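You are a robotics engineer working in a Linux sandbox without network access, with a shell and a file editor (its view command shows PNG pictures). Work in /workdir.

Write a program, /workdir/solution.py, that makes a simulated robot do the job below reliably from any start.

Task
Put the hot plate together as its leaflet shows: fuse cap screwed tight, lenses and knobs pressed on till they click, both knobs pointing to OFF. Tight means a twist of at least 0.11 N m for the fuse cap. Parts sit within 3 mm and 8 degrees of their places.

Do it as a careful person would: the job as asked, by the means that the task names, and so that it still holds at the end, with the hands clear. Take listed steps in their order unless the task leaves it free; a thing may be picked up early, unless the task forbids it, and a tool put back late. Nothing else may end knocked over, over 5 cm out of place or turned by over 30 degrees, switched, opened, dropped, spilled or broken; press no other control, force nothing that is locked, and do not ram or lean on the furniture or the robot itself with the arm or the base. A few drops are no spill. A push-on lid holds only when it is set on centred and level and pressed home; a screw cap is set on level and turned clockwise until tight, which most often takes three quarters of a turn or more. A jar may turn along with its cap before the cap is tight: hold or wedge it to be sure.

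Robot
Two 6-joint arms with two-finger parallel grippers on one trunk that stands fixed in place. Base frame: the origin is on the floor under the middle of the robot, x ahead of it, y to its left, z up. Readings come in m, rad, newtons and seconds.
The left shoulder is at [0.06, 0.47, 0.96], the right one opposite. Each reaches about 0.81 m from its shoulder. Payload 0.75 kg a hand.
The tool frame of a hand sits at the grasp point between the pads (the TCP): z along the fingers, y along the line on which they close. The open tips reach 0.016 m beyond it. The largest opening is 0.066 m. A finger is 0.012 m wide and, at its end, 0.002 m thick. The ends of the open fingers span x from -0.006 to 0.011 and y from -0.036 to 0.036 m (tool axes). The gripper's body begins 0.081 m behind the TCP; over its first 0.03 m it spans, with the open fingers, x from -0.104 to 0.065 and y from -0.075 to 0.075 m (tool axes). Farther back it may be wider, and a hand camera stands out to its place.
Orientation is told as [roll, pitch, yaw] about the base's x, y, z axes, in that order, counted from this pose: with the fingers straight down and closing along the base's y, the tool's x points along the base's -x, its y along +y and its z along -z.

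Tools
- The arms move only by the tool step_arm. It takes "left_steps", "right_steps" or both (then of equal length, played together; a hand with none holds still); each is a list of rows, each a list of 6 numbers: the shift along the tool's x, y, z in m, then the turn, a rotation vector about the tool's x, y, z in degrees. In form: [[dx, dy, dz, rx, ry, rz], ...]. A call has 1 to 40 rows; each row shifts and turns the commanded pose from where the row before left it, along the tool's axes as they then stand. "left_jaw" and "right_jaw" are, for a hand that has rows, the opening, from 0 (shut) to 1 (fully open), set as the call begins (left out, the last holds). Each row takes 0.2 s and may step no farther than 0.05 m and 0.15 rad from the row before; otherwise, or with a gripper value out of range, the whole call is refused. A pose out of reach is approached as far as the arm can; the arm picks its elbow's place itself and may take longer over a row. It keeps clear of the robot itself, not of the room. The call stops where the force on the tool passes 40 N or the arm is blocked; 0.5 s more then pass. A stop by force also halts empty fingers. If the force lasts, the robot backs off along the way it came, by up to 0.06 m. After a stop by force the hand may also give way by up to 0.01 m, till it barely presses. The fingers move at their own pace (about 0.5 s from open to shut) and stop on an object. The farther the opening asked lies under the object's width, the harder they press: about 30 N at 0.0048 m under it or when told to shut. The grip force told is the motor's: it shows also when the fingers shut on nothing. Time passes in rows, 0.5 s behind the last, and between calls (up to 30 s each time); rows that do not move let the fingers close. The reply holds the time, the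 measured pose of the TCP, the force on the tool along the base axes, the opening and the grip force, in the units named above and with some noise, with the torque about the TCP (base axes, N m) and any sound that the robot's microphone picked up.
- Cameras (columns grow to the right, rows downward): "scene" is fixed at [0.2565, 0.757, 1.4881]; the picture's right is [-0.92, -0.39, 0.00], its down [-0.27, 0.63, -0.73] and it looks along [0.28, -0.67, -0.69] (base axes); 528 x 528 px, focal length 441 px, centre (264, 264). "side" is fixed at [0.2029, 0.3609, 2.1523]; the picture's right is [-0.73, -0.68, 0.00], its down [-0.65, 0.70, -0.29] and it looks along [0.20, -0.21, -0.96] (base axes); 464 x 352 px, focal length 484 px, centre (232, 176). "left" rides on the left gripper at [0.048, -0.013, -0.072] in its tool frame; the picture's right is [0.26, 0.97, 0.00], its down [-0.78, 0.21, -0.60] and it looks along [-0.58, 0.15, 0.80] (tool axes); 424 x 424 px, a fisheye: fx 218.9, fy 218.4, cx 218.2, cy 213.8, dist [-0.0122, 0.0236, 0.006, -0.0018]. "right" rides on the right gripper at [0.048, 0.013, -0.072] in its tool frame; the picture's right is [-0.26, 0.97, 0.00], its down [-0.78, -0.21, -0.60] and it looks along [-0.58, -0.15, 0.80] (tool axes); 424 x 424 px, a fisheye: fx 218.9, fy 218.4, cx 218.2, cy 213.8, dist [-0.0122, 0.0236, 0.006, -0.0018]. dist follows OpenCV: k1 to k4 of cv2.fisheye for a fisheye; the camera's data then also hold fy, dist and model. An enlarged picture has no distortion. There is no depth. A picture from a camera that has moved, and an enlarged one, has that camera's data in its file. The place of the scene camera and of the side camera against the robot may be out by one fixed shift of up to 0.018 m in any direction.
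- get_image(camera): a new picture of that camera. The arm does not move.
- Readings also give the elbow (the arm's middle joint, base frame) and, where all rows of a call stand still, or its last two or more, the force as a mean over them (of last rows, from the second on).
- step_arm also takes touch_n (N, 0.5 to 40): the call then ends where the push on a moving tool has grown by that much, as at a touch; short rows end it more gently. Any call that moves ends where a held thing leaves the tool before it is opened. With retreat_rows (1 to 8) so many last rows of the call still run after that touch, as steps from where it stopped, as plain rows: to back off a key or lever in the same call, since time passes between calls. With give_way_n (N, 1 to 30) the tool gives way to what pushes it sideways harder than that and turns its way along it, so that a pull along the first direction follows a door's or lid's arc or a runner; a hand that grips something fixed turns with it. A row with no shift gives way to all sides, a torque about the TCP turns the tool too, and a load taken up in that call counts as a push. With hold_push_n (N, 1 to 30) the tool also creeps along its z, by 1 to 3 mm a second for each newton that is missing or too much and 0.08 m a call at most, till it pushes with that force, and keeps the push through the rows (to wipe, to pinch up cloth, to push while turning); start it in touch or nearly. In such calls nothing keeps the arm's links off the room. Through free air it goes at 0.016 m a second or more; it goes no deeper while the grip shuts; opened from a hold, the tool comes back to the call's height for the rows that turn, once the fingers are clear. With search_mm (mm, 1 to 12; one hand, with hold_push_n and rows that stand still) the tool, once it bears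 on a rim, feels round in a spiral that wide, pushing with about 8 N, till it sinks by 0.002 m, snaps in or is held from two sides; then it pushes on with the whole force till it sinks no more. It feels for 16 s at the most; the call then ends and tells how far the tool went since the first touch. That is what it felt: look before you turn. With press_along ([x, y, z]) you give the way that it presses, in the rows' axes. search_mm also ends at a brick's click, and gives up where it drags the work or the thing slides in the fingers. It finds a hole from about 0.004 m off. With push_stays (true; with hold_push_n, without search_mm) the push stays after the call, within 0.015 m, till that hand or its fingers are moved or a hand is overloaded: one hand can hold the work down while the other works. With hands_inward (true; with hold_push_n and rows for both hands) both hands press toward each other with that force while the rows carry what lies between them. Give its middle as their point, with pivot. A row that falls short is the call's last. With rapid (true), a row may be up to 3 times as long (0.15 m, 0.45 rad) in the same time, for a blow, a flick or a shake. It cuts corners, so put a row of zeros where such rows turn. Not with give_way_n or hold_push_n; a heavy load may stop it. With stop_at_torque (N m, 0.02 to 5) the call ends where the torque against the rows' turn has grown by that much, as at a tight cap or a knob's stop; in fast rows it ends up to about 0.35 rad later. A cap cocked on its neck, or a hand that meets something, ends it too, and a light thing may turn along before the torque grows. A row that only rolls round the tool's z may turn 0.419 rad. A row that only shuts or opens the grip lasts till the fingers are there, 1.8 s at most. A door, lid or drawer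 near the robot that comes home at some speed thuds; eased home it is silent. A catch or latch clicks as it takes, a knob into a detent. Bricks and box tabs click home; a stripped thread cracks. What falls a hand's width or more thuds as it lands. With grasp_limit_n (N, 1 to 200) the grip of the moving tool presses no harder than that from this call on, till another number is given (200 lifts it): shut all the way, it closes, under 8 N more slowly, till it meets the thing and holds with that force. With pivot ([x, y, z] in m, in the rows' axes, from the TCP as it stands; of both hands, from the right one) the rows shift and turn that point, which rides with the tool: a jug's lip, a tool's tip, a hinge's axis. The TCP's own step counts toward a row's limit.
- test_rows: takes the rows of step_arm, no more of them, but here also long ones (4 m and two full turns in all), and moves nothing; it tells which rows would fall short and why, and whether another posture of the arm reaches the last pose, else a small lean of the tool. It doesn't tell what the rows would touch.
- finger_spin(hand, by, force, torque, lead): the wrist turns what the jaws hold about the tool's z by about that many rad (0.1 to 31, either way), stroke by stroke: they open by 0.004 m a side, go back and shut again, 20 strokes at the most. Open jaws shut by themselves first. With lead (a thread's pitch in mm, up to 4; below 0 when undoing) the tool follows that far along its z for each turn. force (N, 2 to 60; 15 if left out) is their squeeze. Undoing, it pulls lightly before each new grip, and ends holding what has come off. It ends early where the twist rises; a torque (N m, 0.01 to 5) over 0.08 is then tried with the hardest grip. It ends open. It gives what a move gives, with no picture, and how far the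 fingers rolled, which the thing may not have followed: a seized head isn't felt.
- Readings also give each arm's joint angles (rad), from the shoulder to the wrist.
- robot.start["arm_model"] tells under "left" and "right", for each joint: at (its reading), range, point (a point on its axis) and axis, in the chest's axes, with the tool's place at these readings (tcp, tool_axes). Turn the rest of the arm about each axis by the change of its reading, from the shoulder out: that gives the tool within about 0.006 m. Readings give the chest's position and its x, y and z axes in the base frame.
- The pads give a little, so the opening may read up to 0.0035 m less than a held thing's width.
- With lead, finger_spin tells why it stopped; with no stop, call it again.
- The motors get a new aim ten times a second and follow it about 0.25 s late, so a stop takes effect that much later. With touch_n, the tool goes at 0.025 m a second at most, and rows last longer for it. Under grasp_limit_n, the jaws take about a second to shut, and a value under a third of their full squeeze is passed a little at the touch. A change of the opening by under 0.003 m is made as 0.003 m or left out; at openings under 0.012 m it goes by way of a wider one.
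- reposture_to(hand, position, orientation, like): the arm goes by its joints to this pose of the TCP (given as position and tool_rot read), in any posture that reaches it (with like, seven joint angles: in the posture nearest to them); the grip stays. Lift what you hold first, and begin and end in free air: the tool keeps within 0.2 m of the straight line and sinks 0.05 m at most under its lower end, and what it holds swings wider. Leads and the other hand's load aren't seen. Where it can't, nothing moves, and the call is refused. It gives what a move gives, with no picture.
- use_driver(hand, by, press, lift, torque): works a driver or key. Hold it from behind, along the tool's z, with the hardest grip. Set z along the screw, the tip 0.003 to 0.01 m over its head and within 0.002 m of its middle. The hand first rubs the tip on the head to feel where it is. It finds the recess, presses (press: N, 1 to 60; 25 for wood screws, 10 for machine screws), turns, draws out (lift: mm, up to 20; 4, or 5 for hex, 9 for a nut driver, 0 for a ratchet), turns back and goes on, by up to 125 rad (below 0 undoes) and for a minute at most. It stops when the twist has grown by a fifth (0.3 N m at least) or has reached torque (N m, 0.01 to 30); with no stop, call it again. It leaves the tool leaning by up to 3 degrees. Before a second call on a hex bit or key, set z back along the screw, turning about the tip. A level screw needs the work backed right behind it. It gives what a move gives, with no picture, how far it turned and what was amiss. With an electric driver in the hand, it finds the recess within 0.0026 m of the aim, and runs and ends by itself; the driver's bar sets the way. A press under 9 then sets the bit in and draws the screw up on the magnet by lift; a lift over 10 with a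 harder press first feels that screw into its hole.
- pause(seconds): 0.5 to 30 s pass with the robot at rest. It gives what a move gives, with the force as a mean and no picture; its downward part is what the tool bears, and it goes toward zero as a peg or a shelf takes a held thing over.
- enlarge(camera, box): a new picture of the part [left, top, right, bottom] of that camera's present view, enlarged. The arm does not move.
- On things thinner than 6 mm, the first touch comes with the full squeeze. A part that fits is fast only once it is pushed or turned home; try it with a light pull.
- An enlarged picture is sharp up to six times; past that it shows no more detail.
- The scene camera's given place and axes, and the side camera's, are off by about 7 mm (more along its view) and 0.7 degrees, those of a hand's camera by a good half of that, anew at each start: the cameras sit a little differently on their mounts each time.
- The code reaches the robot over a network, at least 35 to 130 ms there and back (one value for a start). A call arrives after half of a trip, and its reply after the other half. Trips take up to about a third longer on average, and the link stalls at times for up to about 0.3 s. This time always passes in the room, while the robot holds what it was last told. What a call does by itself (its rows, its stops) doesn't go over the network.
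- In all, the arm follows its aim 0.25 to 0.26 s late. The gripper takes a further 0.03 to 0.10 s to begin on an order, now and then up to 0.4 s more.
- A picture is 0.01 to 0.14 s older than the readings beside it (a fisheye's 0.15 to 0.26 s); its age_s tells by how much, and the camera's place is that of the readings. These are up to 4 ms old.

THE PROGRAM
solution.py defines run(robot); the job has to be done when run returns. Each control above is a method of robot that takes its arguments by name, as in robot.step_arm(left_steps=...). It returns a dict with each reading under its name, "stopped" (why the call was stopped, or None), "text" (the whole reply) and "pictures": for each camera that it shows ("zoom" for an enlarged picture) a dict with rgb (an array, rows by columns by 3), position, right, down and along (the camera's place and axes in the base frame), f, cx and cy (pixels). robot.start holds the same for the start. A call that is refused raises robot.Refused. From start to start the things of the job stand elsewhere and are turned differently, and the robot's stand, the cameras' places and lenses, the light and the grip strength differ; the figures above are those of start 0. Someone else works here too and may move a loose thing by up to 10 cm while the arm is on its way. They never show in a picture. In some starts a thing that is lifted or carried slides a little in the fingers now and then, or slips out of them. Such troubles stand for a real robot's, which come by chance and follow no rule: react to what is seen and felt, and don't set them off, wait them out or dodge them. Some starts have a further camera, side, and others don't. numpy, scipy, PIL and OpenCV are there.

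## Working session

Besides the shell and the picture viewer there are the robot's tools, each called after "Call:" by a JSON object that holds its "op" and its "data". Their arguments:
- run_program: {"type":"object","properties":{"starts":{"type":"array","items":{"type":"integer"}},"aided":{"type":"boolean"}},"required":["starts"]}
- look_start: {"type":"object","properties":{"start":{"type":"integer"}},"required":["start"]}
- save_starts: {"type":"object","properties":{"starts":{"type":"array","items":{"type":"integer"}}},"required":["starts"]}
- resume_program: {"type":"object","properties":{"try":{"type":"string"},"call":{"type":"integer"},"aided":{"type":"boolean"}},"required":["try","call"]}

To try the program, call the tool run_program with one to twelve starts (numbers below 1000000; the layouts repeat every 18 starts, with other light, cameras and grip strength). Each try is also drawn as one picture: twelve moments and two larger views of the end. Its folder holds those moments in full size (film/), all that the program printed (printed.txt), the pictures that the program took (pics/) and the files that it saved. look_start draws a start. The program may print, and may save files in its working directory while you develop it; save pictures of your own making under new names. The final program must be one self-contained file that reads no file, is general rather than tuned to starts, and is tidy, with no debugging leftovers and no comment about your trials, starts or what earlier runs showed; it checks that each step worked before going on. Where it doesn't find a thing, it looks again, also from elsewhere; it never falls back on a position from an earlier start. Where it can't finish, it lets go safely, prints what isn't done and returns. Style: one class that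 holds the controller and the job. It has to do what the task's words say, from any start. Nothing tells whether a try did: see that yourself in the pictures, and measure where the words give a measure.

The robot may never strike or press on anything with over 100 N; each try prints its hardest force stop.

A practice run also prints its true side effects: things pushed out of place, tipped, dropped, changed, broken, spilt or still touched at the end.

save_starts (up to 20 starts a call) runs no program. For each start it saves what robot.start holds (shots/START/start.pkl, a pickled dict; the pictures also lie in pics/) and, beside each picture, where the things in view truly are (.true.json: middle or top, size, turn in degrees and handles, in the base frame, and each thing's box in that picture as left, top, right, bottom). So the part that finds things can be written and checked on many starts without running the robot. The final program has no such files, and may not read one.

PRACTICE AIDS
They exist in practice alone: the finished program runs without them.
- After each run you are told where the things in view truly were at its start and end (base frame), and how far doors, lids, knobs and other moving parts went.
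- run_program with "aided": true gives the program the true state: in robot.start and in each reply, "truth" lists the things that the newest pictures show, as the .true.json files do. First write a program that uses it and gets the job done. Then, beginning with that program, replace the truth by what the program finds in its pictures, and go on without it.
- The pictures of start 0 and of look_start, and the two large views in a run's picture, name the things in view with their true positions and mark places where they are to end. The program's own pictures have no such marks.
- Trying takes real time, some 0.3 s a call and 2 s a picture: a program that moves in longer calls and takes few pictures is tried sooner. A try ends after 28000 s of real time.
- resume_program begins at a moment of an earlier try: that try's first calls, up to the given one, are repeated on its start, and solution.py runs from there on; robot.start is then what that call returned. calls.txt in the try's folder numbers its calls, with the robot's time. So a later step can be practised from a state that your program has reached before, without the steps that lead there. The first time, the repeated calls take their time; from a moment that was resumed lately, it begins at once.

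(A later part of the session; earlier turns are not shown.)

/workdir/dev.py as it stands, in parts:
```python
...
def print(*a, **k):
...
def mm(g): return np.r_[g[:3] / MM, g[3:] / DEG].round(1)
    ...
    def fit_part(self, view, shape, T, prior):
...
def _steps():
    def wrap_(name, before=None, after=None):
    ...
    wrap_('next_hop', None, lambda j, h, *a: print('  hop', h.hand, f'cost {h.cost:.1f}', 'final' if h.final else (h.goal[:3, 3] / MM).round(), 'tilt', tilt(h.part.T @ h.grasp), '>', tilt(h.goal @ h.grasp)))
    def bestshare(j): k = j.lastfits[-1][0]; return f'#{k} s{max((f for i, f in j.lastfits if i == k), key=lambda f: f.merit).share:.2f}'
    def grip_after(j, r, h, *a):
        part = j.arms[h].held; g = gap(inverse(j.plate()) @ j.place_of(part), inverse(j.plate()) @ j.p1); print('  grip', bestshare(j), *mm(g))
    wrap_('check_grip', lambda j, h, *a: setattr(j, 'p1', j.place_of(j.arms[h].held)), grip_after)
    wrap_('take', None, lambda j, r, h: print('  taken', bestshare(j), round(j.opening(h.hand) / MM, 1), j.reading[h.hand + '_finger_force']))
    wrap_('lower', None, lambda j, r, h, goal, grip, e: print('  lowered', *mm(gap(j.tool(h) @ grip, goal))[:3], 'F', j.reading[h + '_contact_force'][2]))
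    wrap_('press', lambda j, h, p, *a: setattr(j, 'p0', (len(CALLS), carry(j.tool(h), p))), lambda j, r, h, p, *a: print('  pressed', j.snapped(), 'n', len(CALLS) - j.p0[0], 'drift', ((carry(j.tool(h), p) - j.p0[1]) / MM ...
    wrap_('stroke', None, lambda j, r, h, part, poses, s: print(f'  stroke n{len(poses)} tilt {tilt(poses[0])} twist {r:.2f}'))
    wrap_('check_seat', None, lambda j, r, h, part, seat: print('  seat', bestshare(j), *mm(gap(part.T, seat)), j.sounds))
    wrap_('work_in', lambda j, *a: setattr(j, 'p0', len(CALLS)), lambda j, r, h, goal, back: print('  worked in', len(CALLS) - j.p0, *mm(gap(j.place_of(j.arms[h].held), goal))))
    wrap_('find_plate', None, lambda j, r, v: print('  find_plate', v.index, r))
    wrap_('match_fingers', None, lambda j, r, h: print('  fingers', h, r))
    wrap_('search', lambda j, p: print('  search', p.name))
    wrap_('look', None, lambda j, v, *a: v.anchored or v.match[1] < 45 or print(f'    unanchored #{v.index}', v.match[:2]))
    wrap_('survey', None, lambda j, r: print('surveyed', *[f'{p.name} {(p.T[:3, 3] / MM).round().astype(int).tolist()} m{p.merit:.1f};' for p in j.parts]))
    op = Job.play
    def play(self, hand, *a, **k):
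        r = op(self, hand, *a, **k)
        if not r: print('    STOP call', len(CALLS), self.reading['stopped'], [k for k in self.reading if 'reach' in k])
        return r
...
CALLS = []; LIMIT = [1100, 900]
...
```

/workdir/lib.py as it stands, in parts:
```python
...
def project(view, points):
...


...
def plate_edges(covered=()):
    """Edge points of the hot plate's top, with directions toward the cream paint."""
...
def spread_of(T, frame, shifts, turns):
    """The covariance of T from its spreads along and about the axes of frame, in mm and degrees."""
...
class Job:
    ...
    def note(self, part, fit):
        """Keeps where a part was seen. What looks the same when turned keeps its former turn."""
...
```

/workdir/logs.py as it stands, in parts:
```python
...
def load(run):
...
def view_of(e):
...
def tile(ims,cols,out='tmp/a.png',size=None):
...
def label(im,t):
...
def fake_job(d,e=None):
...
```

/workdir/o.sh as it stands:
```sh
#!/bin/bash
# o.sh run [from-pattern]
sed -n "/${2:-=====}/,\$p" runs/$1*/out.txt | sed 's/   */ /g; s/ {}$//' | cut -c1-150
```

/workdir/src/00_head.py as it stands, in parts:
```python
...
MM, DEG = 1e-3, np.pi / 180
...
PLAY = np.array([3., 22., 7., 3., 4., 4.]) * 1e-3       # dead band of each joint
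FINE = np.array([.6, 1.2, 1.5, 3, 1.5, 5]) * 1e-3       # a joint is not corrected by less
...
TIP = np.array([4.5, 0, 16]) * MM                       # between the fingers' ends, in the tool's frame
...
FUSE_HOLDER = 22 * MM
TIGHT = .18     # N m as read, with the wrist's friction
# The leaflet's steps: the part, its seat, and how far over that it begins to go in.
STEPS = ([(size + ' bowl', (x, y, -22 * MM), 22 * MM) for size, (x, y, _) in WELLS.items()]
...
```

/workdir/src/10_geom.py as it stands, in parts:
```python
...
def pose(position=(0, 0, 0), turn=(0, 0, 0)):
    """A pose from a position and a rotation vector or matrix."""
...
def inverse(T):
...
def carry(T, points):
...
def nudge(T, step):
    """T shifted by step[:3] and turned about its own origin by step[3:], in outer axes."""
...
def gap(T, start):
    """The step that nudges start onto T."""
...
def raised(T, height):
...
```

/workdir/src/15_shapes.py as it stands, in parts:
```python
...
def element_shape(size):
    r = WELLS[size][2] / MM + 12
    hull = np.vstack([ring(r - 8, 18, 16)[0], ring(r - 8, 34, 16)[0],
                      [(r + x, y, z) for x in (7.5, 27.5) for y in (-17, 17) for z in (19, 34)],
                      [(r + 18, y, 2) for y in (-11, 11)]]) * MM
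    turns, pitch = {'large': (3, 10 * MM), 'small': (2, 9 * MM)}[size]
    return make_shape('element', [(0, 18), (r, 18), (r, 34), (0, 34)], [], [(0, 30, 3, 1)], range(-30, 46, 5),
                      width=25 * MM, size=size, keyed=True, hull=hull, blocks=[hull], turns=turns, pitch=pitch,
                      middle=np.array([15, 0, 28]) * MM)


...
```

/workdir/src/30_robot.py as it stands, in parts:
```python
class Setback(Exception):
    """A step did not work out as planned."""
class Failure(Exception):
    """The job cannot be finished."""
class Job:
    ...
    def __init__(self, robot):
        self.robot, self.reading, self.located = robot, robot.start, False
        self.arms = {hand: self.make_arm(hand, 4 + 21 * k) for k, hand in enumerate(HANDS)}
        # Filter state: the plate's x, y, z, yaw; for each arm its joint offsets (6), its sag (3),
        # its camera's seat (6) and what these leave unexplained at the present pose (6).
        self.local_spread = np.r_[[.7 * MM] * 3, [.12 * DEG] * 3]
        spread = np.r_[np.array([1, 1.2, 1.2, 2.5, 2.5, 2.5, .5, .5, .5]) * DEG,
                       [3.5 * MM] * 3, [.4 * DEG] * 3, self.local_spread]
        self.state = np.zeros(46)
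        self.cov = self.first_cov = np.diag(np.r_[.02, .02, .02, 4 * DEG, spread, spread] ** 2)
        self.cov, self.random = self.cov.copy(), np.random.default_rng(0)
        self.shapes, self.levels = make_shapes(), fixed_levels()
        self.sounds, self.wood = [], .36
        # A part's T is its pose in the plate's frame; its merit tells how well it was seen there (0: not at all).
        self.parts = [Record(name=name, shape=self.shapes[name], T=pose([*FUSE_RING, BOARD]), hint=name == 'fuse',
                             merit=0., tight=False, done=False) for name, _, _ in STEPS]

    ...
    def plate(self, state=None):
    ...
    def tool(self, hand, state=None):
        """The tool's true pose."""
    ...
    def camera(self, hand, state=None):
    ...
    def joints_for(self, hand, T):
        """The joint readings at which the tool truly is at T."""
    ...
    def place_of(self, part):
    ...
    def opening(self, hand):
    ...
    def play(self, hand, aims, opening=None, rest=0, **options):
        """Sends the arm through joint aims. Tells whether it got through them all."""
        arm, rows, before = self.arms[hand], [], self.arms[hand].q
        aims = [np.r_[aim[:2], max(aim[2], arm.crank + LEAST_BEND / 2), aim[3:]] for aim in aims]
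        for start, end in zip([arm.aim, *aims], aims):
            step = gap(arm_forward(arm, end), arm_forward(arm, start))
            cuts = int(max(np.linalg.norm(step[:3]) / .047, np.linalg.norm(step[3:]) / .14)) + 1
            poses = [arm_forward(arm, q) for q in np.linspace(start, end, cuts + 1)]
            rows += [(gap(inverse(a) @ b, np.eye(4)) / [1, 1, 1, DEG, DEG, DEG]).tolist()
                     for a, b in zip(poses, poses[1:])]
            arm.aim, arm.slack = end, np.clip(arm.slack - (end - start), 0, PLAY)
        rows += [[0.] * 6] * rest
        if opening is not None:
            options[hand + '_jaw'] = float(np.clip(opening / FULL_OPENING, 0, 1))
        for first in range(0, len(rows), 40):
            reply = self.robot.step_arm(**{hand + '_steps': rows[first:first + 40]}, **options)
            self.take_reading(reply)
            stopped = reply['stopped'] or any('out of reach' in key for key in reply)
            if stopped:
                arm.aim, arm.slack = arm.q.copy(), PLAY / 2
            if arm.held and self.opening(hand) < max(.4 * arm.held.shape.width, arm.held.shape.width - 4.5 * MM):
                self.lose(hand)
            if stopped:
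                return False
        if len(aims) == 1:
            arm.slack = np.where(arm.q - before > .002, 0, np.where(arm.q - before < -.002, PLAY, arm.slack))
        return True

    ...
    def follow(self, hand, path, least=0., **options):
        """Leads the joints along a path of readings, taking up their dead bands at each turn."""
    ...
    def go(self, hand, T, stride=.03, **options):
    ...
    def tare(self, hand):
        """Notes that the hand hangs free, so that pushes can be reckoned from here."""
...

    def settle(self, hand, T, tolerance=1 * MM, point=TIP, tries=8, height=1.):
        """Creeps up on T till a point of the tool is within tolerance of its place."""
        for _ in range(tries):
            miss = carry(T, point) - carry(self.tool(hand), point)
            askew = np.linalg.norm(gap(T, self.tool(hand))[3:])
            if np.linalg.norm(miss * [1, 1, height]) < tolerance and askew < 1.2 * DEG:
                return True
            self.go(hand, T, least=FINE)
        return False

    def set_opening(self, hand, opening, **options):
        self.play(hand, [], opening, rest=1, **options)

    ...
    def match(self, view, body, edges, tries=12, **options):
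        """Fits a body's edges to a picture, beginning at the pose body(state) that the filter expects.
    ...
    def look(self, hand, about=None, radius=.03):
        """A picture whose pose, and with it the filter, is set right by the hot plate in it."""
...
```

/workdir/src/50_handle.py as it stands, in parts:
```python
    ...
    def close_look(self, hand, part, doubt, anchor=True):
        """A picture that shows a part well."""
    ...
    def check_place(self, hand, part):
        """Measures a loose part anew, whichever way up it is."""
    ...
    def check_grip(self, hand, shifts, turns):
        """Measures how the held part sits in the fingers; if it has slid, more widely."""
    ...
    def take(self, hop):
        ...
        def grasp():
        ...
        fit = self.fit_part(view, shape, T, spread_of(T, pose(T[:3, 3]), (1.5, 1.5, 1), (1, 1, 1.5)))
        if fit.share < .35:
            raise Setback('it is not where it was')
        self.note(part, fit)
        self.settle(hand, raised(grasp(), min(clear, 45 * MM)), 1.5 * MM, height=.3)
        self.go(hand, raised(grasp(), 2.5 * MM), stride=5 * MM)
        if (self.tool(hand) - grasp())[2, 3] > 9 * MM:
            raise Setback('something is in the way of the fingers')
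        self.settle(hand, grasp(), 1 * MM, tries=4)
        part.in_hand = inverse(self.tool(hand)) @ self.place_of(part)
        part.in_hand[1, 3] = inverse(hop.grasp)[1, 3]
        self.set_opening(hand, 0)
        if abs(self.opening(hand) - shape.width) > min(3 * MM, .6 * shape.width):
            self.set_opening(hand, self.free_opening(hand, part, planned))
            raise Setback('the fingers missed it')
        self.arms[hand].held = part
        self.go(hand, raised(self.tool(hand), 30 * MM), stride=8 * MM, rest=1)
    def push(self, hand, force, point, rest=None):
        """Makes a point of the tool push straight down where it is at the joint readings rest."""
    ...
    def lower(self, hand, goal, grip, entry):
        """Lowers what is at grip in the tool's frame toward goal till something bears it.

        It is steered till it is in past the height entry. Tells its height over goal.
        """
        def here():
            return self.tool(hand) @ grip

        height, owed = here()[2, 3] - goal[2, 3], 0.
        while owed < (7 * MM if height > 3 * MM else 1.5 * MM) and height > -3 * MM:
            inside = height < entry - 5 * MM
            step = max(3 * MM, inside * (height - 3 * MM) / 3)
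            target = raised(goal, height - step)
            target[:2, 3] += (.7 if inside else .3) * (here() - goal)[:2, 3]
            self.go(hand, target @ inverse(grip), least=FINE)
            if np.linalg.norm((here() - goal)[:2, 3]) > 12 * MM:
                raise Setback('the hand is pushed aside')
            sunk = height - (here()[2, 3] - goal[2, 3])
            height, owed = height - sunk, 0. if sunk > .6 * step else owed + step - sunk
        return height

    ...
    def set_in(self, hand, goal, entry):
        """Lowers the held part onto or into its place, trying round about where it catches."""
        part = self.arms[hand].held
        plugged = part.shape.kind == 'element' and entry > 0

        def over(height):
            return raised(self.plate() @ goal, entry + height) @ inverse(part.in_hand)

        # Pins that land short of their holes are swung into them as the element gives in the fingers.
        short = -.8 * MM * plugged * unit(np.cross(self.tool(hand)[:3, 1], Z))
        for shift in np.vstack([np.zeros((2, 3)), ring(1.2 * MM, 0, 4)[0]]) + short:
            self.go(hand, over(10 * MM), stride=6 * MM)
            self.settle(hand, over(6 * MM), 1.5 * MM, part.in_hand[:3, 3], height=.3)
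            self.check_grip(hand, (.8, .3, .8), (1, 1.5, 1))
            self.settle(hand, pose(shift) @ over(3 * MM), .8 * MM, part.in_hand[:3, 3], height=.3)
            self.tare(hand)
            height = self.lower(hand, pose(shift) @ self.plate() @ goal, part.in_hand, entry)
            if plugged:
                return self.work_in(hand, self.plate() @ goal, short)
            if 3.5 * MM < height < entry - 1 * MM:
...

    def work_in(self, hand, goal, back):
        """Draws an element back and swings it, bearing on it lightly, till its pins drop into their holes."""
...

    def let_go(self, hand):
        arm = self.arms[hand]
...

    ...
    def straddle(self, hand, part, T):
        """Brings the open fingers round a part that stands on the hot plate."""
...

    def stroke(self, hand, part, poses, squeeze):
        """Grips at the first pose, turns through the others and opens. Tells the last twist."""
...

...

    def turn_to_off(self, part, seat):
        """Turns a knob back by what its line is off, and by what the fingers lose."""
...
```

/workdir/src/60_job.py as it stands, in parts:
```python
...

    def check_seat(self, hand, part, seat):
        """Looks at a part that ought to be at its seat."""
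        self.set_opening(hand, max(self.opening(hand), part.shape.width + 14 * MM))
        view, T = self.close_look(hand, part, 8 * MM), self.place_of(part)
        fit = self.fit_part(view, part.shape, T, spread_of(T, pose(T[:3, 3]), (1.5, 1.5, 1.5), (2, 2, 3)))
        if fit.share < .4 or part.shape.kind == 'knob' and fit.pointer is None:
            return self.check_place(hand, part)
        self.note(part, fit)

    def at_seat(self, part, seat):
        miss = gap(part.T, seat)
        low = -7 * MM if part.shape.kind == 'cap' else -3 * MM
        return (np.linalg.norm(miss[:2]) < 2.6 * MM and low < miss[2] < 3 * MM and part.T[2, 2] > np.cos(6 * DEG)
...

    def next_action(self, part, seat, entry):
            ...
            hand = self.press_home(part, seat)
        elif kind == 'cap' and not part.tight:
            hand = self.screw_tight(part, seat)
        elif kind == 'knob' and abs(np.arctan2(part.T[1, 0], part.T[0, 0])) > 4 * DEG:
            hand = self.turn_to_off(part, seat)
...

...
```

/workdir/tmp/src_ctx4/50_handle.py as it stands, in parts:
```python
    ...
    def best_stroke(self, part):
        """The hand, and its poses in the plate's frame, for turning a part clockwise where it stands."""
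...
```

```bash
cd /workdir && cat > edit.py <<'E'
def sub(f,a,b):
    f='/workdir/'+f; s=open(f).read(); assert s.count(a)==1,(f,s.count(a),a); open(f,'w').write(s.replace(a,b))
def between(f,a,b,new):
    f='/workdir/'+f; s=open(f).read(); i=s.index(a); k=s.index(b,i+1) if b else len(s); open(f,'w').write(s[:i]+new+s[k:])
E
python3 - <<'E'
from edit import *
R,H,J='src/30_robot.py','src/50_handle.py','src/60_job.py'
sub(R,"arm, rows, before = self.arms[hand], [], self.arms[hand].q\n","arm, rows = self.arms[hand], []\n        before, aimed = arm.q, arm.aim\n")
sub(R,"""            arm.slack = np.where(arm.q - before > .002, 0, np.where(arm.q - before < -.002, PLAY, arm.slack))
""","""            moved = (arm.q - before) * ((arm.q - before) * (arm.aim - aimed) >= 0)
            arm.slack = np.where(moved > .002, 0, np.where(moved < -.002, PLAY, arm.slack))
""")
between(R,"    def settle","    def set_opening",'''    def settle(self, hand, T, tolerance=1 * MM, point=TIP, height=1.):
        """Creeps up on T till a point of the tool is within tolerance of its place, or nearly so."""
        for slack in np.r_[1, 1, 1, np.linspace(1.2, 2.4, 7)]:
            miss = carry(T, point) - carry(self.tool(hand), point)
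            askew = np.linalg.norm(gap(T, self.tool(hand))[3:])
            if np.linalg.norm(miss * [1, 1, height]) < slack * tolerance and askew < slack * 1.2 * DEG:
                return
            self.go(hand, T, least=FINE)
        raise Setback('the hand does not get to its place')

''')
sub(H,"self.settle(hand, grasp(), 1 * MM, tries=4)","self.settle(hand, grasp(), 1 * MM)")
sub(H,"""        height, owed = here()[2, 3] - goal[2, 3], 0.
        while owed < (7 * MM if height > 3 * MM else 1.5 * MM) and height > -3 * MM:
""","""        def patience():
            return 1.5 * MM if height < 3 * MM else 7 * MM if self.reading[hand + '_contact_force'][2] > 6 else 14 * MM

        height, owed = here()[2, 3] - goal[2, 3], 0.
        while owed < patience() and height > -3 * MM:
""")
sub(H,"return self.work_in(hand, self.plate() @ goal, short)","return self.work_in(hand, goal)")
between(H,"    def work_in","    def let_go",'''    def work_in(self, hand, goal):
        """Draws and swings an element, bearing on it lightly, till its pins drop into their holes."""
        part, start, trim = self.arms[hand].held, self.tool(hand), np.zeros(6)
        pins = part.shape.pins
        for _ in range(6):
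            self.check_grip(hand, (1, .5, 1), (2, 5, 2))
            T, seat = self.place_of(part), self.plate() @ goal
            miss = carry(inverse(seat), carry(T, pins)) - pins
            if miss[2] < 6 * MM:
                break
            aside = carry(inverse(seat), T[:3, 3])[1]
            trim -= np.r_[seat[:3, :2] @ [miss[0], .5 * aside], (miss[1] - .5 * aside) / pins[0] * Z]
            trim = np.clip(trim, *np.outer([-1, 1], [7 * MM] * 3 + [6 * DEG] * 3))
            for swing in (2, -2, 0):
                hub = nudge(start @ pose(TIP), trim + np.r_[0, 0, 0, swing * DEG * Z])
                self.push(hand, 5, TIP, self.joints_for(hand, hub @ pose(-TIP)))

''')
sub('src/15_shapes.py',"middle=np.array([15, 0, 28]) * MM)","middle=np.array([15, 0, 28]) * MM, pins=np.array([r + 18, 0, 2]) * MM)")
between(H,"    def stroke","    def turn_to_off",'''    def sweep(self, hand, poses, **options):
        return self.follow(hand, [self.joints_for(hand, self.plate() @ T) for T in poses], **options)

    def stroke(self, hand, part, poses, squeeze):
        """Grips at the first pose, unless squeeze is 0, turns through the others and opens. Tells the last twist."""
        self.look(hand)
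        self.settle(hand, self.plate() @ poses[0], 1.2 * MM)
        self.tare(hand)
        if squeeze:
            self.set_opening(hand, 0, grasp_limit_n=squeeze)
        turned = ((not squeeze or abs(self.opening(hand) - part.shape.width) < 3 * MM)
                  and self.sweep(hand, raised(poses[1:], -1 * MM), rest=2))
        twist = (Z - self.tool(hand)[:3, 2]) / 2 @ self.reading[hand + '_torque']
        self.set_opening(hand, part.shape.width + 14 * MM, grasp_limit_n=200)
        if not turned:
            raise Setback('the fingers slid off it')
        return twist

    def screw_tight(self, part, seat):
        """Turns the cap clockwise till it holds against the fingers twice running.

        A first stroke with open fingers tells what the arm's own friction reads as.
        """
        part.T = raised(seat, -2 * MM)
        hand, poses = self.best_stroke(part)
        self.straddle(hand, part, poses[0])
        free, held = [self.stroke(hand, part, poses, 0)], 0
        while not part.tight and part.turned < MOST_TURN:
            self.sweep(hand, poses[-2::-1])
            twist = self.stroke(hand, part, poses, 22)
            part.turned += 10 * DEG * (len(poses) - 1)
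            held = held + 1 if twist > np.median(free) + TIGHT else 0
            free += [] if held else [twist]
            part.tight = held >= 2 and part.turned > LEAST_TURN
        self.go(hand, raised(self.tool(hand), 35 * MM), stride=8 * MM)
        part.T = raised(seat, -3 * MM)
        return hand

''')
sub('src/00_head.py',"TIGHT = .18     # N m as read, with the wrist's friction\n","TIGHT = .12                                     # N m over what the cap takes while it runs free\nLEAST_TURN, MOST_TURN = 600 * DEG, 1600 * DEG   # of the fingers on the cap\n")
sub(R,"merit=0., tight=False, done=False)","merit=0., turned=0., tight=False, done=False)")
between(J,"    def check_seat","    def at_seat",'''    def check_seat(self, hand, part, seat):
        """Looks at a part that ought to be at its seat."""
        self.set_opening(hand, max(self.opening(hand), part.shape.width + 14 * MM))
        view = self.close_look(hand, part, 8 * MM)
        starts = self.plate() @ np.array([part.T, pose(seat[:3, 3], seat[:3, :3] if part.shape.large else part.T[:3, :3])])
        fit = max((self.fit_part(view, part.shape, T, spread_of(T, pose(T[:3, 3]), 1.5, (2, 2, 3))) for T in starts),
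                  key=lambda fit: fit.merit)
        self.note(part, fit)
        if fit.share < .4 or part.shape.kind == 'knob' and fit.pointer is None or not self.at_seat(part, seat):
            self.check_place(hand, part)

''')
sub(J,"""        elif kind == 'cap' and not part.tight:
            hand = self.screw_tight(part, seat)
""","""        elif kind == 'cap' and not part.tight and part.turned < MOST_TURN:
            hand = self.screw_tight(part, seat)
        elif kind == 'cap' and not part.tight and part.T[2, 3] > seat[2, 3] - 2 * MM:
            raise Failure('the fuse cap turns without drawing down')
""")
sub('dev.py',"lambda j, r, h, goal, back: print('  worked in', len(CALLS) - j.p0, *mm(gap(j.place_of(j.arms[h].held), goal))))","lambda j, r, h, goal: print('  worked in', len(CALLS) - j.p0, *mm(gap(j.place_of(j.arms[h].held), j.plate() @ goal))))")
sub('dev.py',"print(f'  stroke n{len(poses)} tilt {tilt(poses[0])} twist {r:.2f}'))","print(f'  n{len(poses)}t{tilt(poses[0])}:{r:.2f}', end=''))")
sub('dev.py',"    wrap_('match_fingers'","    wrap_('settle', lambda j, *a: setattr(j, 's0', len(CALLS)), lambda j, r, *a: len(CALLS) - j.s0 > 5 and print('    slow settle', len(CALLS) - j.s0, 'call', len(CALLS)))\n    wrap_('match_fingers'")
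E
./build.sh full.py && ./o.sh 022_start20 'red lens t' | head -50 | cut -c1-120
```

```text
===== red lens t 1726 call 876
 hop left cost 0.4 final tilt 10 > 10
 best #116 red lens False s0.55 m0.74 [-206. 68. -54.] tilt 78 -9.1 2.3 6.0
red lens: it is not where it was
 search red lens
 best #119 red lens True s0.71 m2.09 [-151. 120. -59.] tilt 0
 hop left cost 0.4 final tilt 10 > 10
 unanchored #120 (29, 45)
 best #121 red lens True s0.51 m1.89 [-152. 120. -43.] tilt 180 -1.4 -0.6 16.0
red lens: it lies otherwise than was thought
 hop left cost 15.3 [-132. 320. -52.] tilt 50 > 40
 best #123 red lens True s0.92 m2.35 [-146. 115. -60.] tilt 0 6.6 -4.3 -16.5
red lens: it lies otherwise than was thought
 hop left cost 0.8 final tilt 15 > 15
 best #125 red lens True s0.86 m2.26 [-149. 115. -60.] tilt 0 -2.8 -0.2 0.3
 taken #126 s0.83 14.9 30.7
 grip #128 s0.63 1.6 -0.0 0.1 0.2 -0.5 0.7
 grip #130 s0.67 0.3 -0.4 -0.2 0.1 0.4 -0.0
 lowered 1.0 -0.6 2.0 F 10.0
 pressed True n 5 drift [-0.6 0.5 -1.6] F 18.7 ['snap']
 seat #132 s0.88 -0.2 0.2 1.1 0.1 -0.1 109.7 ['snap']
 TRUE red lens [-123.8 141. 8. ] foot 0.0 top 16.0 yaw 200.0 tilt 0
===== green lens t 1804 call 918
 hop right cost 0.1 final tilt 5 > 5
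 best #134 green lens False s0.59 m0.80 [-226. 17. -63.] tilt 67 2.7 -0.0 9.4
green lens: it is not where it was
 search green lens
 best #139 green lens True s0.52 m1.89 [-185. 76. -60.] tilt 0
 hop right cost 0.0 final tilt 0 > 0
 best #141 green lens True s0.91 m2.05 [-183. 77. -71.] tilt 0 1.2 1.2 -11.0
green lens: it lies otherwise than was thought
green lens: no hand can take it as it lies
green lens: no hand can take it as it lies
green lens: no hand can take it as it lies
green lens: no hand can take it as it lies
green lens: no hand can take it as it lies
green lens: no hand can take it as it lies
green lens: no hand can take it as it lies
green lens: no hand can take it as it lies
green lens: no hand can take it as it lies
green lens: no hand can take it as it lies
green lens: no hand can take it as it lies
green lens: no hand can take it as it lies
green lens: no hand can take it as it lies
green lens: no hand can take it as it lies
Stopped (green lens: no hand can take it as it lies). Not done: green lens, red lens, knob, knob
```

Call:
{"op": "run_program", "data": {"starts": [50,53,37,40], "aided": true}}

```text
start 50: the program ran to its end; ended at 954 s after 726 calls; force stops 9, the hardest at 40 N; side effects: none; picture: runs/023_start50/film.png
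truly, at the start (base frame, m): large chrome bowl middle [0.43, 0.32, 0.768], turned -90.0 degrees; large heating element middle [0.608, 0.32, 0.77], turned -90.0 degrees; small chrome bowl middle [0.425, -0.33, 0.768], turned -179.0 degrees; small heating element middle [0.62, -0.295, 0.77], turned -177.0 degrees; cartridge fuse middle [0.377, 0.025, 0.776], turned -90.0 degrees; control knob middle [0.391, 0.2, 0.763], turned -11.0 degrees; control knob middle [0.363, -0.214, 0.763], turned 4.0 degrees; red lamp lens middle [0.389, -0.006, 0.76], turned -151.0 degrees; red lamp lens middle [0.324, -0.117, 0.748], turned -28.0 degrees; green lamp lens middle [0.328, -0.325, 0.748], turned 162.0 degrees; fuse cap middle [0.396, -0.151, 0.764], turned -105.0 degrees; hot plate middle [0.562, 0.005, 0.788], turned -90.0 degrees; hot plate parts board middle [0.525, 0.005, 0.755], turned -90.0 degrees
truly, at the end (base frame, m): large chrome bowl middle [0.524, 0.092, 0.806], turned -41.0 degrees; large heating element middle [0.54, 0.096, 0.814], turned -81.0 degrees; small chrome bowl middle [0.558, -0.104, 0.806], turned -99.0 degrees; small heating element middle [0.575, -0.103, 0.814], turned -79.0 degrees; control knob middle [0.391, 0.2, 0.763], turned -11.0 degrees; control knob middle [0.363, -0.214, 0.763], turned 4.0 degrees; red lamp lens middle [0.402, 0.136, 0.82], turned -151.0 degrees; red lamp lens middle [0.324, -0.117, 0.748], turned -28.0 degrees; green lamp lens middle [0.459, -0.03, 0.82], turned 154.0 degrees; fuse cap middle [0.426, 0.0, 0.824], turned -165.0 degrees; folded teal t-shirt middle [0.535, 0.535, 0.771], turned -89.0 degrees; bamboo tray middle [0.5, -0.57, 0.755], turned -90.0 degrees; folded teal t-shirt middle [0.545, 0.539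, 0.75], turned -91.0 degrees; scouring salt tub middle [0.705, -0.45, 0.773], turned -90.0 degrees; palm brush middle [0.705, -0.52, 0.771], turned -90.0 degrees

start 53: the program ran to its end; ended at 797 s after 524 calls; force stops 0; side effects: none; picture: runs/023_start53/film.png
truly, at the start (base frame, m): large chrome bowl middle [0.38, 0.27, 0.768], turned -90.0 degrees; large heating element middle [0.558, 0.27, 0.77], turned -90.0 degrees; small chrome bowl middle [0.38, -0.36, 0.768], turned -90.0 degrees; small heating element middle [0.55, -0.375, 0.77], turned 117.0 degrees; cartridge fuse middle [0.327, -0.025, 0.776], turned -90.0 degrees; control knob middle [0.329, 0.15, 0.763], turned -65.0 degrees; control knob middle [0.311, -0.245, 0.763], turned 127.0 degrees; red lamp lens middle [0.286, -0.014, 0.748], turned 0.0 degrees; red lamp lens middle [0.3, 0.019, 0.76], turned 167.0 degrees; green lamp lens middle [0.297, -0.05, 0.76], turned 57.0 degrees; fuse cap middle [0.302, -0.189, 0.764], turned 76.0 degrees; hot plate middle [0.512, -0.045, 0.788], turned -90.0 degrees; hot plate parts board middle [0.475, -0.045, 0.755], turned -90.0 degrees
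truly, at the end (base frame, m): large chrome bowl middle [0.522, 0.05, 0.806], turned -61.0 degrees; large heating element middle [0.539, 0.052, 0.814], turned -90.0 degrees; small chrome bowl middle [0.523, -0.149, 0.806], turned -80.0 degrees; small heating element middle [0.539, -0.151, 0.814], turned -89.0 degrees; control knob middle [0.329, 0.15, 0.763], turned -65.0 degrees; control knob middle [0.311, -0.245, 0.763], turned 127.0 degrees; red lamp lens middle [0.286, -0.014, 0.748], turned 0.0 degrees; red lamp lens middle [0.411, 0.115, 0.82], turned -173.0 degrees; green lamp lens middle [0.411, -0.081, 0.82], turned 36.0 degrees; fuse cap middle [0.411, -0.023, 0.824], turned -9.0 degrees; folded teal t-shirt middle [0.485, 0.485, 0.771], turned -89.0 degrees; folded teal t-shirt middle [0.495, 0.489, 0.75], turned -91.0 degrees; bamboo tray middle [0.45, -0.62, 0.755], turned -90.0 degrees; scouring salt tub middle [0.655, -0.5, 0.773], turned -90.0 degrees; palm brush middle [0.655, -0.57, 0.771], turned -90.0 degrees

start 37: the program ran to its end; ended at 747 s after 593 calls; force stops 0; side effects: none; picture: runs/023_start37/film.png
truly, at the start (base frame, m): large chrome bowl middle [0.38, 0.32, 0.768], turned -90.0 degrees; large heating element middle [0.558, 0.32, 0.77], turned -90.0 degrees; small chrome bowl middle [0.354, -0.351, 0.768], turned 162.0 degrees; small heating element middle [0.551, -0.302, 0.77], turned 178.0 degrees; cartridge fuse middle [0.327, 0.025, 0.776], turned -90.0 degrees; control knob middle [0.284, 0.205, 0.759], turned 26.0 degrees; control knob middle [0.331, -0.227, 0.763], turned -146.0 degrees; red lamp lens middle [0.339, -0.088, 0.76], turned 131.0 degrees; red lamp lens middle [0.344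, -0.004, 0.76], turned -115.0 degrees; green lamp lens middle [0.285, -0.09, 0.748], turned 101.0 degrees; fuse cap middle [0.313, 0.09, 0.764], turned 52.0 degrees; hot plate middle [0.512, 0.005, 0.788], turned -90.0 degrees; hot plate parts board middle [0.475, 0.005, 0.755], turned -90.0 degrees
truly, at the end (base frame, m): large chrome bowl middle [0.523, 0.1, 0.806], turned -130.0 degrees; large heating element middle [0.54, 0.1, 0.814], turned -90.0 degrees; small chrome bowl middle [0.522, -0.099, 0.806], turned -148.0 degrees; small heating element middle [0.54, -0.099, 0.814], turned -90.0 degrees; control knob middle [0.411, 0.101, 0.823], turned -88.0 degrees; control knob middle [0.411, -0.099, 0.823], turned -91.0 degrees; red lamp lens middle [0.411, -0.163, 0.82], turned 161.0 degrees; red lamp lens middle [0.411, 0.165, 0.82], turned -144.0 degrees; green lamp lens middle [0.411, -0.031, 0.82], turned 160.0 degrees; fuse cap middle [0.411, 0.027, 0.824], turned -24.0 degrees; folded teal t-shirt middle [0.485, 0.535, 0.771], turned -89.0 degrees; bamboo tray middle [0.45, -0.57, 0.755], turned -90.0 degrees; folded teal t-shirt middle [0.495, 0.539, 0.75], turned -91.0 degrees; scouring salt tub middle [0.655, -0.45, 0.773], turned -90.0 degrees; palm brush middle [0.655, -0.52, 0.771], turned -90.0 degrees; pan wax tin middle [0.655, -0.595, 0.758], turned -90.0 degrees

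start 40: the program ran to its end; ended at 772 s after 613 calls; force stops 0; side effects: none; picture: runs/023_start40/film.png
truly, at the start (base frame, m): large chrome bowl middle [0.38, 0.37, 0.768], turned -90.0 degrees; large heating element middle [0.606, 0.372, 0.766], turned -179.0 degrees; small chrome bowl middle [0.337, -0.277, 0.768], turned -7.0 degrees; small heating element middle [0.558, -0.26, 0.77], turned -90.0 degrees; cartridge fuse middle [0.327, 0.075, 0.776], turned -90.0 degrees; control knob middle [0.329, 0.25, 0.763], turned -65.0 degrees; control knob middle [0.338, -0.068, 0.763], turned 21.0 degrees; red lamp lens middle [0.298, 0.141, 0.76], turned -87.0 degrees; red lamp lens middle [0.317, 0.175, 0.76], turned -48.0 degrees; green lamp lens middle [0.446, -0.358, 0.76], turned -106.0 degrees; fuse cap middle [0.326, 0.015, 0.764], turned 39.0 degrees; hot plate middle [0.512, 0.055, 0.788], turned -90.0 degrees; hot plate parts board middle [0.475, 0.055, 0.755], turned -90.0 degrees; folded teal t-shirt middle [0.485, 0.586, 0.771], turned -89.0 degrees; folded teal t-shirt middle [0.495, 0.59, 0.75], turned -91.0 degrees; hot plate leaflet middle [0.819, 0.236, 0.873], turned -94.0 degrees
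truly, at the end (base frame, m): large chrome bowl middle [0.524, 0.152, 0.806], turned -100.0 degrees; large heating element middle [0.539, 0.151, 0.814], turned -89.0 degrees; small chrome bowl middle [0.523, -0.047, 0.806], turned -47.0 degrees; small heating element middle [0.539, -0.049, 0.814], turned -90.0 degrees; control knob middle [0.411, 0.153, 0.823], turned -85.0 degrees; control knob middle [0.41, -0.047, 0.823], turned -94.0 degrees; red lamp lens middle [0.41, -0.111, 0.82], turned -108.0 degrees; red lamp lens middle [0.411, 0.217, 0.82], turned -38.0 degrees; green lamp lens middle [0.41, 0.021, 0.82], turned -47.0 degrees; fuse cap middle [0.41, 0.079, 0.824], turned -50.0 degrees; bamboo tray middle [0.45, -0.52, 0.755], turned -90.0 degrees; folded teal t-shirt middle [0.485, 0.586, 0.771], turned -89.0 degrees; folded teal t-shirt middle [0.495, 0.59, 0.75], turned -91.0 degrees; palm brush middle [0.655, -0.47, 0.771], turned -90.0 degrees; scouring salt tub middle [0.655, -0.4, 0.773], turned -90.0 degrees; pan wax tin middle [0.655, -0.545, 0.758], turned -90.0 degrees
```

```bash
cd /workdir && cat > b.py <<'E'
# brief log: b.py run  -> one line per step, full text only for troubled steps
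import sys,glob,re
for run in sorted(glob.glob(f'runs/{sys.argv[1]}*')):
    t=open(run+'/out.txt').read(); blocks=re.split(r'(?m)^(?======)',t); print('#####',run, 'unfound:',re.findall(r'(\w+ ?\w*) \[[^\]]*\] m0\.0',blocks[0]), 'Traceback' in blocks[0] and blocks[0][-600:] or '')
    for b in blocks[1:]:
        L=[re.sub(r' +',' ',l).replace(' {}','') for l in b.strip().split('\n')]
        bad=[l for l in L if re.match(r'[a-zS][\w ]*[:(]',l) or 'STOP' in l or 'Traceback' in l]
        n=lambda w: sum(l.startswith(' '+w) for l in L)
        if (bad or n('hop')>1 or n('lowered')>2 or n('seat')>2) and len(sys.argv)<3 or len(sys.argv)>2 and sys.argv[2] in L[0]:
            out=[]; 
            for l in L:
                if not out or l!=out[-1]: out.append(l)
            print('\n'.join(l[:130] for l in out[:45]))
        else:
            print(L[0][6:], 'hops',n('hop'),'low',n('lowered'),'slow',n('slow'),'|',*[l[l.index('final'):] for l in L if 'final' in l][-1:], *re.findall(r':(-?\d\.\d+)',b), *[l for l in L if 'pressed' in l and 'False' in l], *bad[:3], L[-1] if 'TRUE' not in L[-1] else '')
E
python3 b.py 023
```

```text
##### runs/023_start37 unfound: [] 
large bowl t 132 call 17 hops 1 low 1 slow 0 | final tilt 1 > 0 
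small bowl t 172 call 50 hops 1 low 1 slow 1 | final tilt 5 > 5 
large element t 214 call 87 hops 1 low 1 slow 0 | final tilt 10 > 10 
small element t 252 call 117 hops 1 low 1 slow 0 | final tilt 15 > 15 
fuse t 295 call 152 hops 1 low 1 slow 0 | final tilt 4 > 5 
fuse cap t 331 call 179 hops 1 low 2 slow 0 | final tilt 5 > 5 -0.01 -0.02 0.12 -0.02 -0.03 -0.02 0.01 0.13 0.11 
red lens t 516 call 272 hops 1 low 1 slow 0 | final tilt 0 > 0 
green lens t 555 call 305 hops 1 low 1 slow 0 | final tilt 10 > 10 
red lens t 600 call 339 hops 1 low 1 slow 1 | final tilt 0 > 0 
knob t 635 call 369 hops 1 low 1 slow 0 | final tilt 13 > 15 
knob t 681 call 402 hops 1 low 1 slow 0 | final tilt 0 > 0 -0.07 The hot plate is put together.
##### runs/023_start40 unfound: [] 
large bowl t 136 call 17 hops 1 low 1 slow 0 | final tilt 0 > 0 
small bowl t 170 call 44 hops 1 low 1 slow 0 | final tilt 10 > 10 
large element t 208 call 74 hops 1 low 1 slow 1 | final tilt 18 > 15 
small element t 254 call 109 hops 1 low 1 slow 0 | final tilt 20 > 20 
fuse t 292 call 138 hops 1 low 2 slow 0 | final tilt 0 > 0 
fuse cap t 346 call 186 hops 1 low 1 slow 0 | final tilt 0 > 0 0.05 0.05 0.06 0.07 -0.02 0.06 0.07 0.23 0.20 
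red lens t 521 call 277 hops 1 low 1 slow 0 | final tilt 0 > 0 
green lens t 554 call 305 hops 1 low 1 slow 0 | final tilt 15 > 15 
===== red lens t 599 call 340
 hop right cost 2.0 final tilt 25 > 25
 best #97 red lens True s0.92 m2.47 [-212. 86. -60.] tilt 0 0.1 0.8 -0.2
red lens: something is in the way of the fingers
 hop right cost 2.0 final tilt 25 > 25
 best #100 red lens True s0.95 m2.49 [-212. 86. -60.] tilt 0 -0.1 -0.3 0.0
 taken #101 s0.76 15.1 33.4
 grip #103 s0.64 0.7 -1.3 0.6 0.2 -0.7 0.2
 grip #105 s0.70 0.2 -0.3 0.0 -0.1 0.1 0.0
 lowered 0.4 0.6 1.4 F 9.0
 pressed True n 4 drift [-1. -0.6 -0.9] F 13.4 ['snap']
 seat #107 s0.83 -0.2 -0.0 0.1 -0.1 0.1 -20.1 ['snap']
 TRUE red lens [ -99.8 -167. 8. ] foot 0.0 top 16.0 yaw -18.0 tilt 0
 TRUE red lens [-98.8 161. 8. ] foot 0.0 top 16.0 yaw 52.0 tilt 0
knob t 644 call 377 hops 1 low 2 slow 0 | final tilt 0 > 0 
===== knob t 695 call 418
 hop right cost 0.4 final tilt 0 > 0
 best #120 knob True s0.52 m2.45 [-172. -124. -59.] tilt 0 -0.8 2.9 0.3
knob: the hand does not get to its place
 hop right cost 0.4 final tilt 0 > 0
 best #123 knob True s0.53 m2.49 [-172. -125. -60.] tilt 0 -0.3 -0.4 -0.5
 taken #124 s0.56 26.0 32.7
 grip #126 s0.63 1.2 0.1 -0.4 1.0 -1.5 1.0
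 grip #128 s0.62 0.9 -0.3 0.8 -0.3 0.8 -0.0
 lowered 0.7 0.4 2.8 F 3.1
 pressed True n 7 drift [-0.1 0.2 -1.1] F 21.9 ['snap']
 seat #130 s0.60 -0.2 0.4 1.1 0.3 -0.1 -1.7 ['snap']
 TRUE knob [-98.8 97. 11. ] foot 0.0 top 22.0 yaw 5.0 tilt 0
 TRUE knob [ -99.8 -103. 11. ] foot 0.0 top 22.0 yaw -4.0 tilt 0
The hot plate is put together.
##### runs/023_start50 unfound: [] 
large bowl t 187 call 17 hops 1 low 1 slow 0 | final tilt 5 > 5 
===== small bowl t 223 call 45
 hop right cost 0.6 final tilt 10 > 10
 best #37 small bowl True s0.72 m2.39 [-126. -338. -60.] tilt 0 10.0 -3.5 0.0
small bowl: it lies otherwise than was thought
 hop right cost 0.5 final tilt 10 > 10
 best #38 small bowl False s0.11 m0.75 [-109. -355. -60.] tilt 0 16.4 -16.5 0.2
small bowl: it is not where it was
 search small bowl
 best #40 small bowl True s0.65 m2.26 [ -73. -356. -60.] tilt 0
 hop right cost 0.5 final tilt 10 > 10
 best #41 small bowl True s0.64 m2.30 [ -73. -356. -60.] tilt 0 -0.2 -0.1 0.1
 taken #42 s0.69 3.2 33.6
 grip #43 s0.61 -3.4 -2.3 -8.1 1.5 5.0 -3.1
 grip #44 s0.69 -1.2 0.2 -0.6 -0.2 0.0 -0.0
 lowered 0.4 0.8 0.8 F 4.1
 seat #45 s0.64 -0.0 0.1 0.4 -0.4 0.5 69.9 []
 TRUE small bowl [ 12.2 -104. -6. ] foot -22.0 top 10.0 yaw -19.0 tilt 0
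large element t 310 call 80 hops 1 low 1 slow 0 | final tilt 20 > 20 
small element t 354 call 114 hops 1 low 1 slow 0 | final tilt 20 > 20 
fuse t 396 call 146 hops 1 low 1 slow 0 | final tilt 15 > 15 
fuse cap t 439 call 179 hops 1 low 1 slow 0 | final tilt 20 > 20 0.11 0.06 0.02 0.04 0.04 0.00 0.02 0.23 0.24 
red lens t 632 call 274 hops 1 low 1 slow 0 | final tilt 5 > 5 
===== green lens t 670 call 304
 hop right cost 0.7 final tilt 10 > 10
 best #104 green lens True s0.76 m2.31 [-234. -330. -72.] tilt 0 -0.6 -0.0 0.2
 taken #105 s0.66 14.8 32.8
 grip #107 s0.80 1.8 -1.0 -1.1 -0.8 -0.6 0.4
 grip #109 s0.77 0.3 -0.1 0.3 -0.0 -0.0 0.1
 lowered 1.6 0.7 2.9 F 3.2
 pressed False n 1 drift [-0.8 0.3 -4.8] F 10.0 []
 seat #111 s0.81 1.5 1.6 -2.2 -0.7 0.0 40.0 []
 lowered 0.6 1.1 -2.3 F 10.2
 pressed True n 4 drift [-0. -0.2 -1.8] F 17.8 ['snap']
 unanchored #113 (52, 84)
 unanchored #115 (52, 84)
 best #116 green lens True s0.73 m1.62 [-99. -35. -3.] tilt 1 -0.0 -0.1 -0.1
 seat #114 s0.71 1.1 1.0 -3.2 -0.7 0.0 40.0 ['snap']
 hop right cost 0.7 final tilt 10 > 10
 best #118 green lens True s0.53 m1.75 [-100. -36. -1.] tilt 0 -1.2 -0.9 2.5
 taken #119 s0.68 14.4 32.9
 STOP call 348 stopped in row 5 (right hand): the force on the tool passed its limit at 40 N (the readings are from after the stop
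green lens: the arm was stopped on its way
 STOP call 350 stopped in row 4 (right hand): the force on the tool passed its limit at 40 N (the readings are from after the stop
green lens: the arm was stopped on its way
 STOP call 352 stopped in row 4 (right hand): the force on the tool passed its limit at 40 N (the readings are from after the stop
green lens: the arm was stopped on its way
 STOP call 354 stopped in row 4 (right hand): the force on the tool passed its limit at 40 N (the readings are from after the stop
green lens: the arm was stopped on its way
 STOP call 356 stopped in row 4 (right hand): the force on the tool passed its limit at 40 N (the readings are from after the stop
green lens: the arm was stopped on its way
 STOP call 358 stopped in row 4 (right hand): the force on the tool passed its limit at 40 N (the readings are from after the stop
green lens: the arm was stopped on its way
 STOP call 360 stopped in row 4 (right hand): the force on the tool passed its limit at 40 N (the readings are from after the stop
green lens: the arm was stopped on its way
 STOP call 361 stopped in row 3 (right hand): the force on the tool passed its limit at 40 N (the readings are from after the stop
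green lens: it slipped out of the fingers
 search green lens
 unanchored #120 (2, 58)
 best #121 green lens True s0.82 m1.97 [-123. -61. -0.] tilt 0
 hop right cost 0.3 final tilt 10 > 10
 unanchored #122 (16, 144)
 best #123 green lens True s0.59 m1.80 [-123. -61. -1.] tilt 1 -0.0 0.1 -0.7
 taken #124 s0.72 14.6 33.3
 unanchored #125 (13, 88)
 grip #126 s0.90 0.3 0.2 -0.3 0.4 -0.7 0.1
 unanchored #127 (5, 54)
 grip #128 s0.90 -0.0 -0.0 0.0 0.0 0.0 0.0
##### runs/023_start53 unfound: [] 
large bowl t 226 call 17 hops 1 low 1 slow 0 | final tilt 5 > 5 
small bowl t 261 call 45 hops 1 low 1 slow 1 | final tilt 1 > 0 
===== large element t 301 call 79
 hop left cost 1.2 final tilt 20 > 20
 best #55 large element True s0.77 m1.56 [ 29. 315. -61.] tilt 0 -0.6 -0.1 -1.1
 taken #56 s0.67 25.0 31.1
 grip #57 s0.76 1.7 -1.4 0.2 1.8 2.4 -2.7
 grip #58 s0.74 0.1 0.5 0.2 0.1 -0.1 -0.0
 lowered 2.9 -3.1 6.4 F 9.0
 grip #59 s0.74 2.5 -1.3 0.3 -2.5 -4.8 1.4
 grip #60 s0.74 0.5 -0.5 -0.1 0.7 -0.3 -9.5
 grip #61 s0.76 0.4 -0.8 0.7 -2.2 -0.3 6.3
 grip #62 s0.74 0.4 -0.4 0.1 -0.5 -0.2 0.3
 grip #63 s0.74 0.4 -0.2 0.1 0.3 -0.8 -4.5
 grip #64 s0.75 -0.2 -0.1 0.2 -1.0 0.6 5.4
 worked in 18 -0.1 -3.2 6.9 -5.7 -6.0 -0.4
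 best #66 large element True s0.74 m1.30 [ 12. 94. -10.] tilt 5 1.1 0.1 1.7
 seat #65 s0.37 -0.2 -1.6 6.5 0.2 -4.9 7.6 []
 hop left cost 1.3 final tilt 24 > 20
 best #67 large element True s0.67 m1.27 [ 12. 95. -10.] tilt 5 -0.0 0.2 -0.0
 taken #68 s0.67 24.6 31.2
 grip #69 s0.81 -0.4 -0.0 -1.2 -0.6 -0.4 -6.2
 grip #70 s0.75 0.4 0.6 0.4 0.1 0.0 1.6
 lowered 1.0 -1.5 6.1 F 9.4
 unanchored #71 (29, 45)
 grip #71 s0.67 2.4 -1.8 0.3 -3.4 -4.8 -2.0
 grip #72 s0.68 -0.4 0.3 -0.0 1.7 1.3 -2.2
 grip #73 s0.66 -1.1 -0.1 -0.0 0.3 2.5 1.6
 worked in 6 -0.3 0.4 2.3 -0.6 -1.6 1.4
 seat #74 s0.66 -0.4 0.9 0.3 -0.0 -0.1 0.1 []
 TRUE large element [28.2 97. 2. ] foot -14.0 top 18.0 yaw 0.0 tilt 0
small element t 410 call 171 hops 1 low 1 slow 0 | final tilt 5 > 5 
fuse t 455 call 205 hops 1 low 1 slow 0 | final tilt 5 > 5 
fuse cap t 493 call 240 hops 1 low 1 slow 0 | final tilt 5 > 5 0.03 -0.01 0.06 0.02 -0.01 0.04 0.01 0.27 0.26 
red lens t 663 call 315 hops 1 low 1 slow 0 | final tilt 0 > 0 
green lens t 702 call 341 hops 1 low 1 slow 0 | final tilt 0 > 0 
===== red lens t 743 call 370
red lens: no hand can take it as it lies
Stopped (red lens: no hand can take it as it lies). Not done: red lens, knob, knob
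```

```bash
cd /workdir && cat > plateshow.py <<'E'
# plateshow.py run cols size idx...   red: predicted, green: after
from logs import *
d=load(sys.argv[1]); ims=[]
for k in map(int,sys.argv[4:]):
    e=d['log'][k]; v=view_of(e); j=fake_job(d,e); im=v.raw['rgb'].copy()
    print(k,e['match'])
    for st,col in ((e['state'],(255,0,0)),(e.get('after',e['state']),(0,255,0))):
        j.state=st; v.T=j.camera(e['hand'])
        for u in project(v,carry(j.plate(),plate_edges(e['mounted'])[0])):
            if np.all(abs(u)<2000): cv2.circle(im,tuple(np.round(u*16).astype(int)),12,col,-1,cv2.LINE_AA,shift=4)
    ims.append(label(im,k))
tile(ims,int(sys.argv[2]),size=int(sys.argv[3]))
E
python3 plateshow.py 023_start50 3 480 103 106 108 110 112 113; python3 - <<'E'
from logs import *
d=load('023_start50')
for k in range(96,119):
    e=d['log'][k]
    if e['match']: print(k,e['hand'],e['match'],np.round(e['after'][:4]*1e3,1))
E
```

```text
103 (0, 0, [0.0, 0.0, 0.0], [0.0, 0.0, 0.0])
106 (60, 68, [0.5, 1.2, -4.1], [0.25, 0.22, 0.72])
108 (58, 59, [-0.0, -0.2, -0.5], [0.06, 0.07, 0.07])
110 (59, 79, [-0.4, 0.5, -0.2], [-0.18, 0.05, 0.06])
112 (70, 90, [0.2, 0.0, 0.3], [-0.03, -0.04, 0.04])
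113 (52, 84, [0.1, -0.4, -0.6], [-0.04, 0.1, 0.07])
97 left (117, 129, [1.7, -0.6, -0.6], [0.03, -0.17, 0.19]) [554.8   1.7 811.5  -7.9]
99 left (96, 100, [0.3, -0.1, 0.3], [-0.01, -0.07, 0.05]) [554.8   1.7 811.4  -7.9]
101 left (78, 86, [0.6, -0.2, -0.3], [0.02, -0.0, 0.04]) [554.8   1.7 811.4  -7.9]
103 right (0, 0, [0.0, 0.0, 0.0], [0.0, 0.0, 0.0]) [554.8   1.7 811.4  -7.9]
106 right (60, 68, [0.5, 1.2, -4.1], [0.25, 0.22, 0.72]) [554.    0.2 813.9  -8.7]
108 right (58, 59, [-0.0, -0.2, -0.5], [0.06, 0.07, 0.07]) [553.8   0.2 814.1  -6.5]
110 right (59, 79, [-0.4, 0.5, -0.2], [-0.18, 0.05, 0.06]) [553.6  -0.3 814.2  -6.3]
112 right (70, 90, [0.2, 0.0, 0.3], [-0.03, -0.04, 0.04]) [553.7  -0.2 814.1  -6.4]
113 right (52, 84, [0.1, -0.4, -0.6], [-0.04, 0.1, 0.07]) [553.7  -0.2 814.1  -6.4]
115 right (52, 84, [0.0, -0.5, -0.7], [-0.05, 0.11, 0.07]) [553.7  -0.2 814.1  -6.4]
117 right (50, 68, [-0.6, 0.1, 0.7], [-0.1, -0.02, -0.06]) [553.8  -0.2 813.9  -6.5]
```

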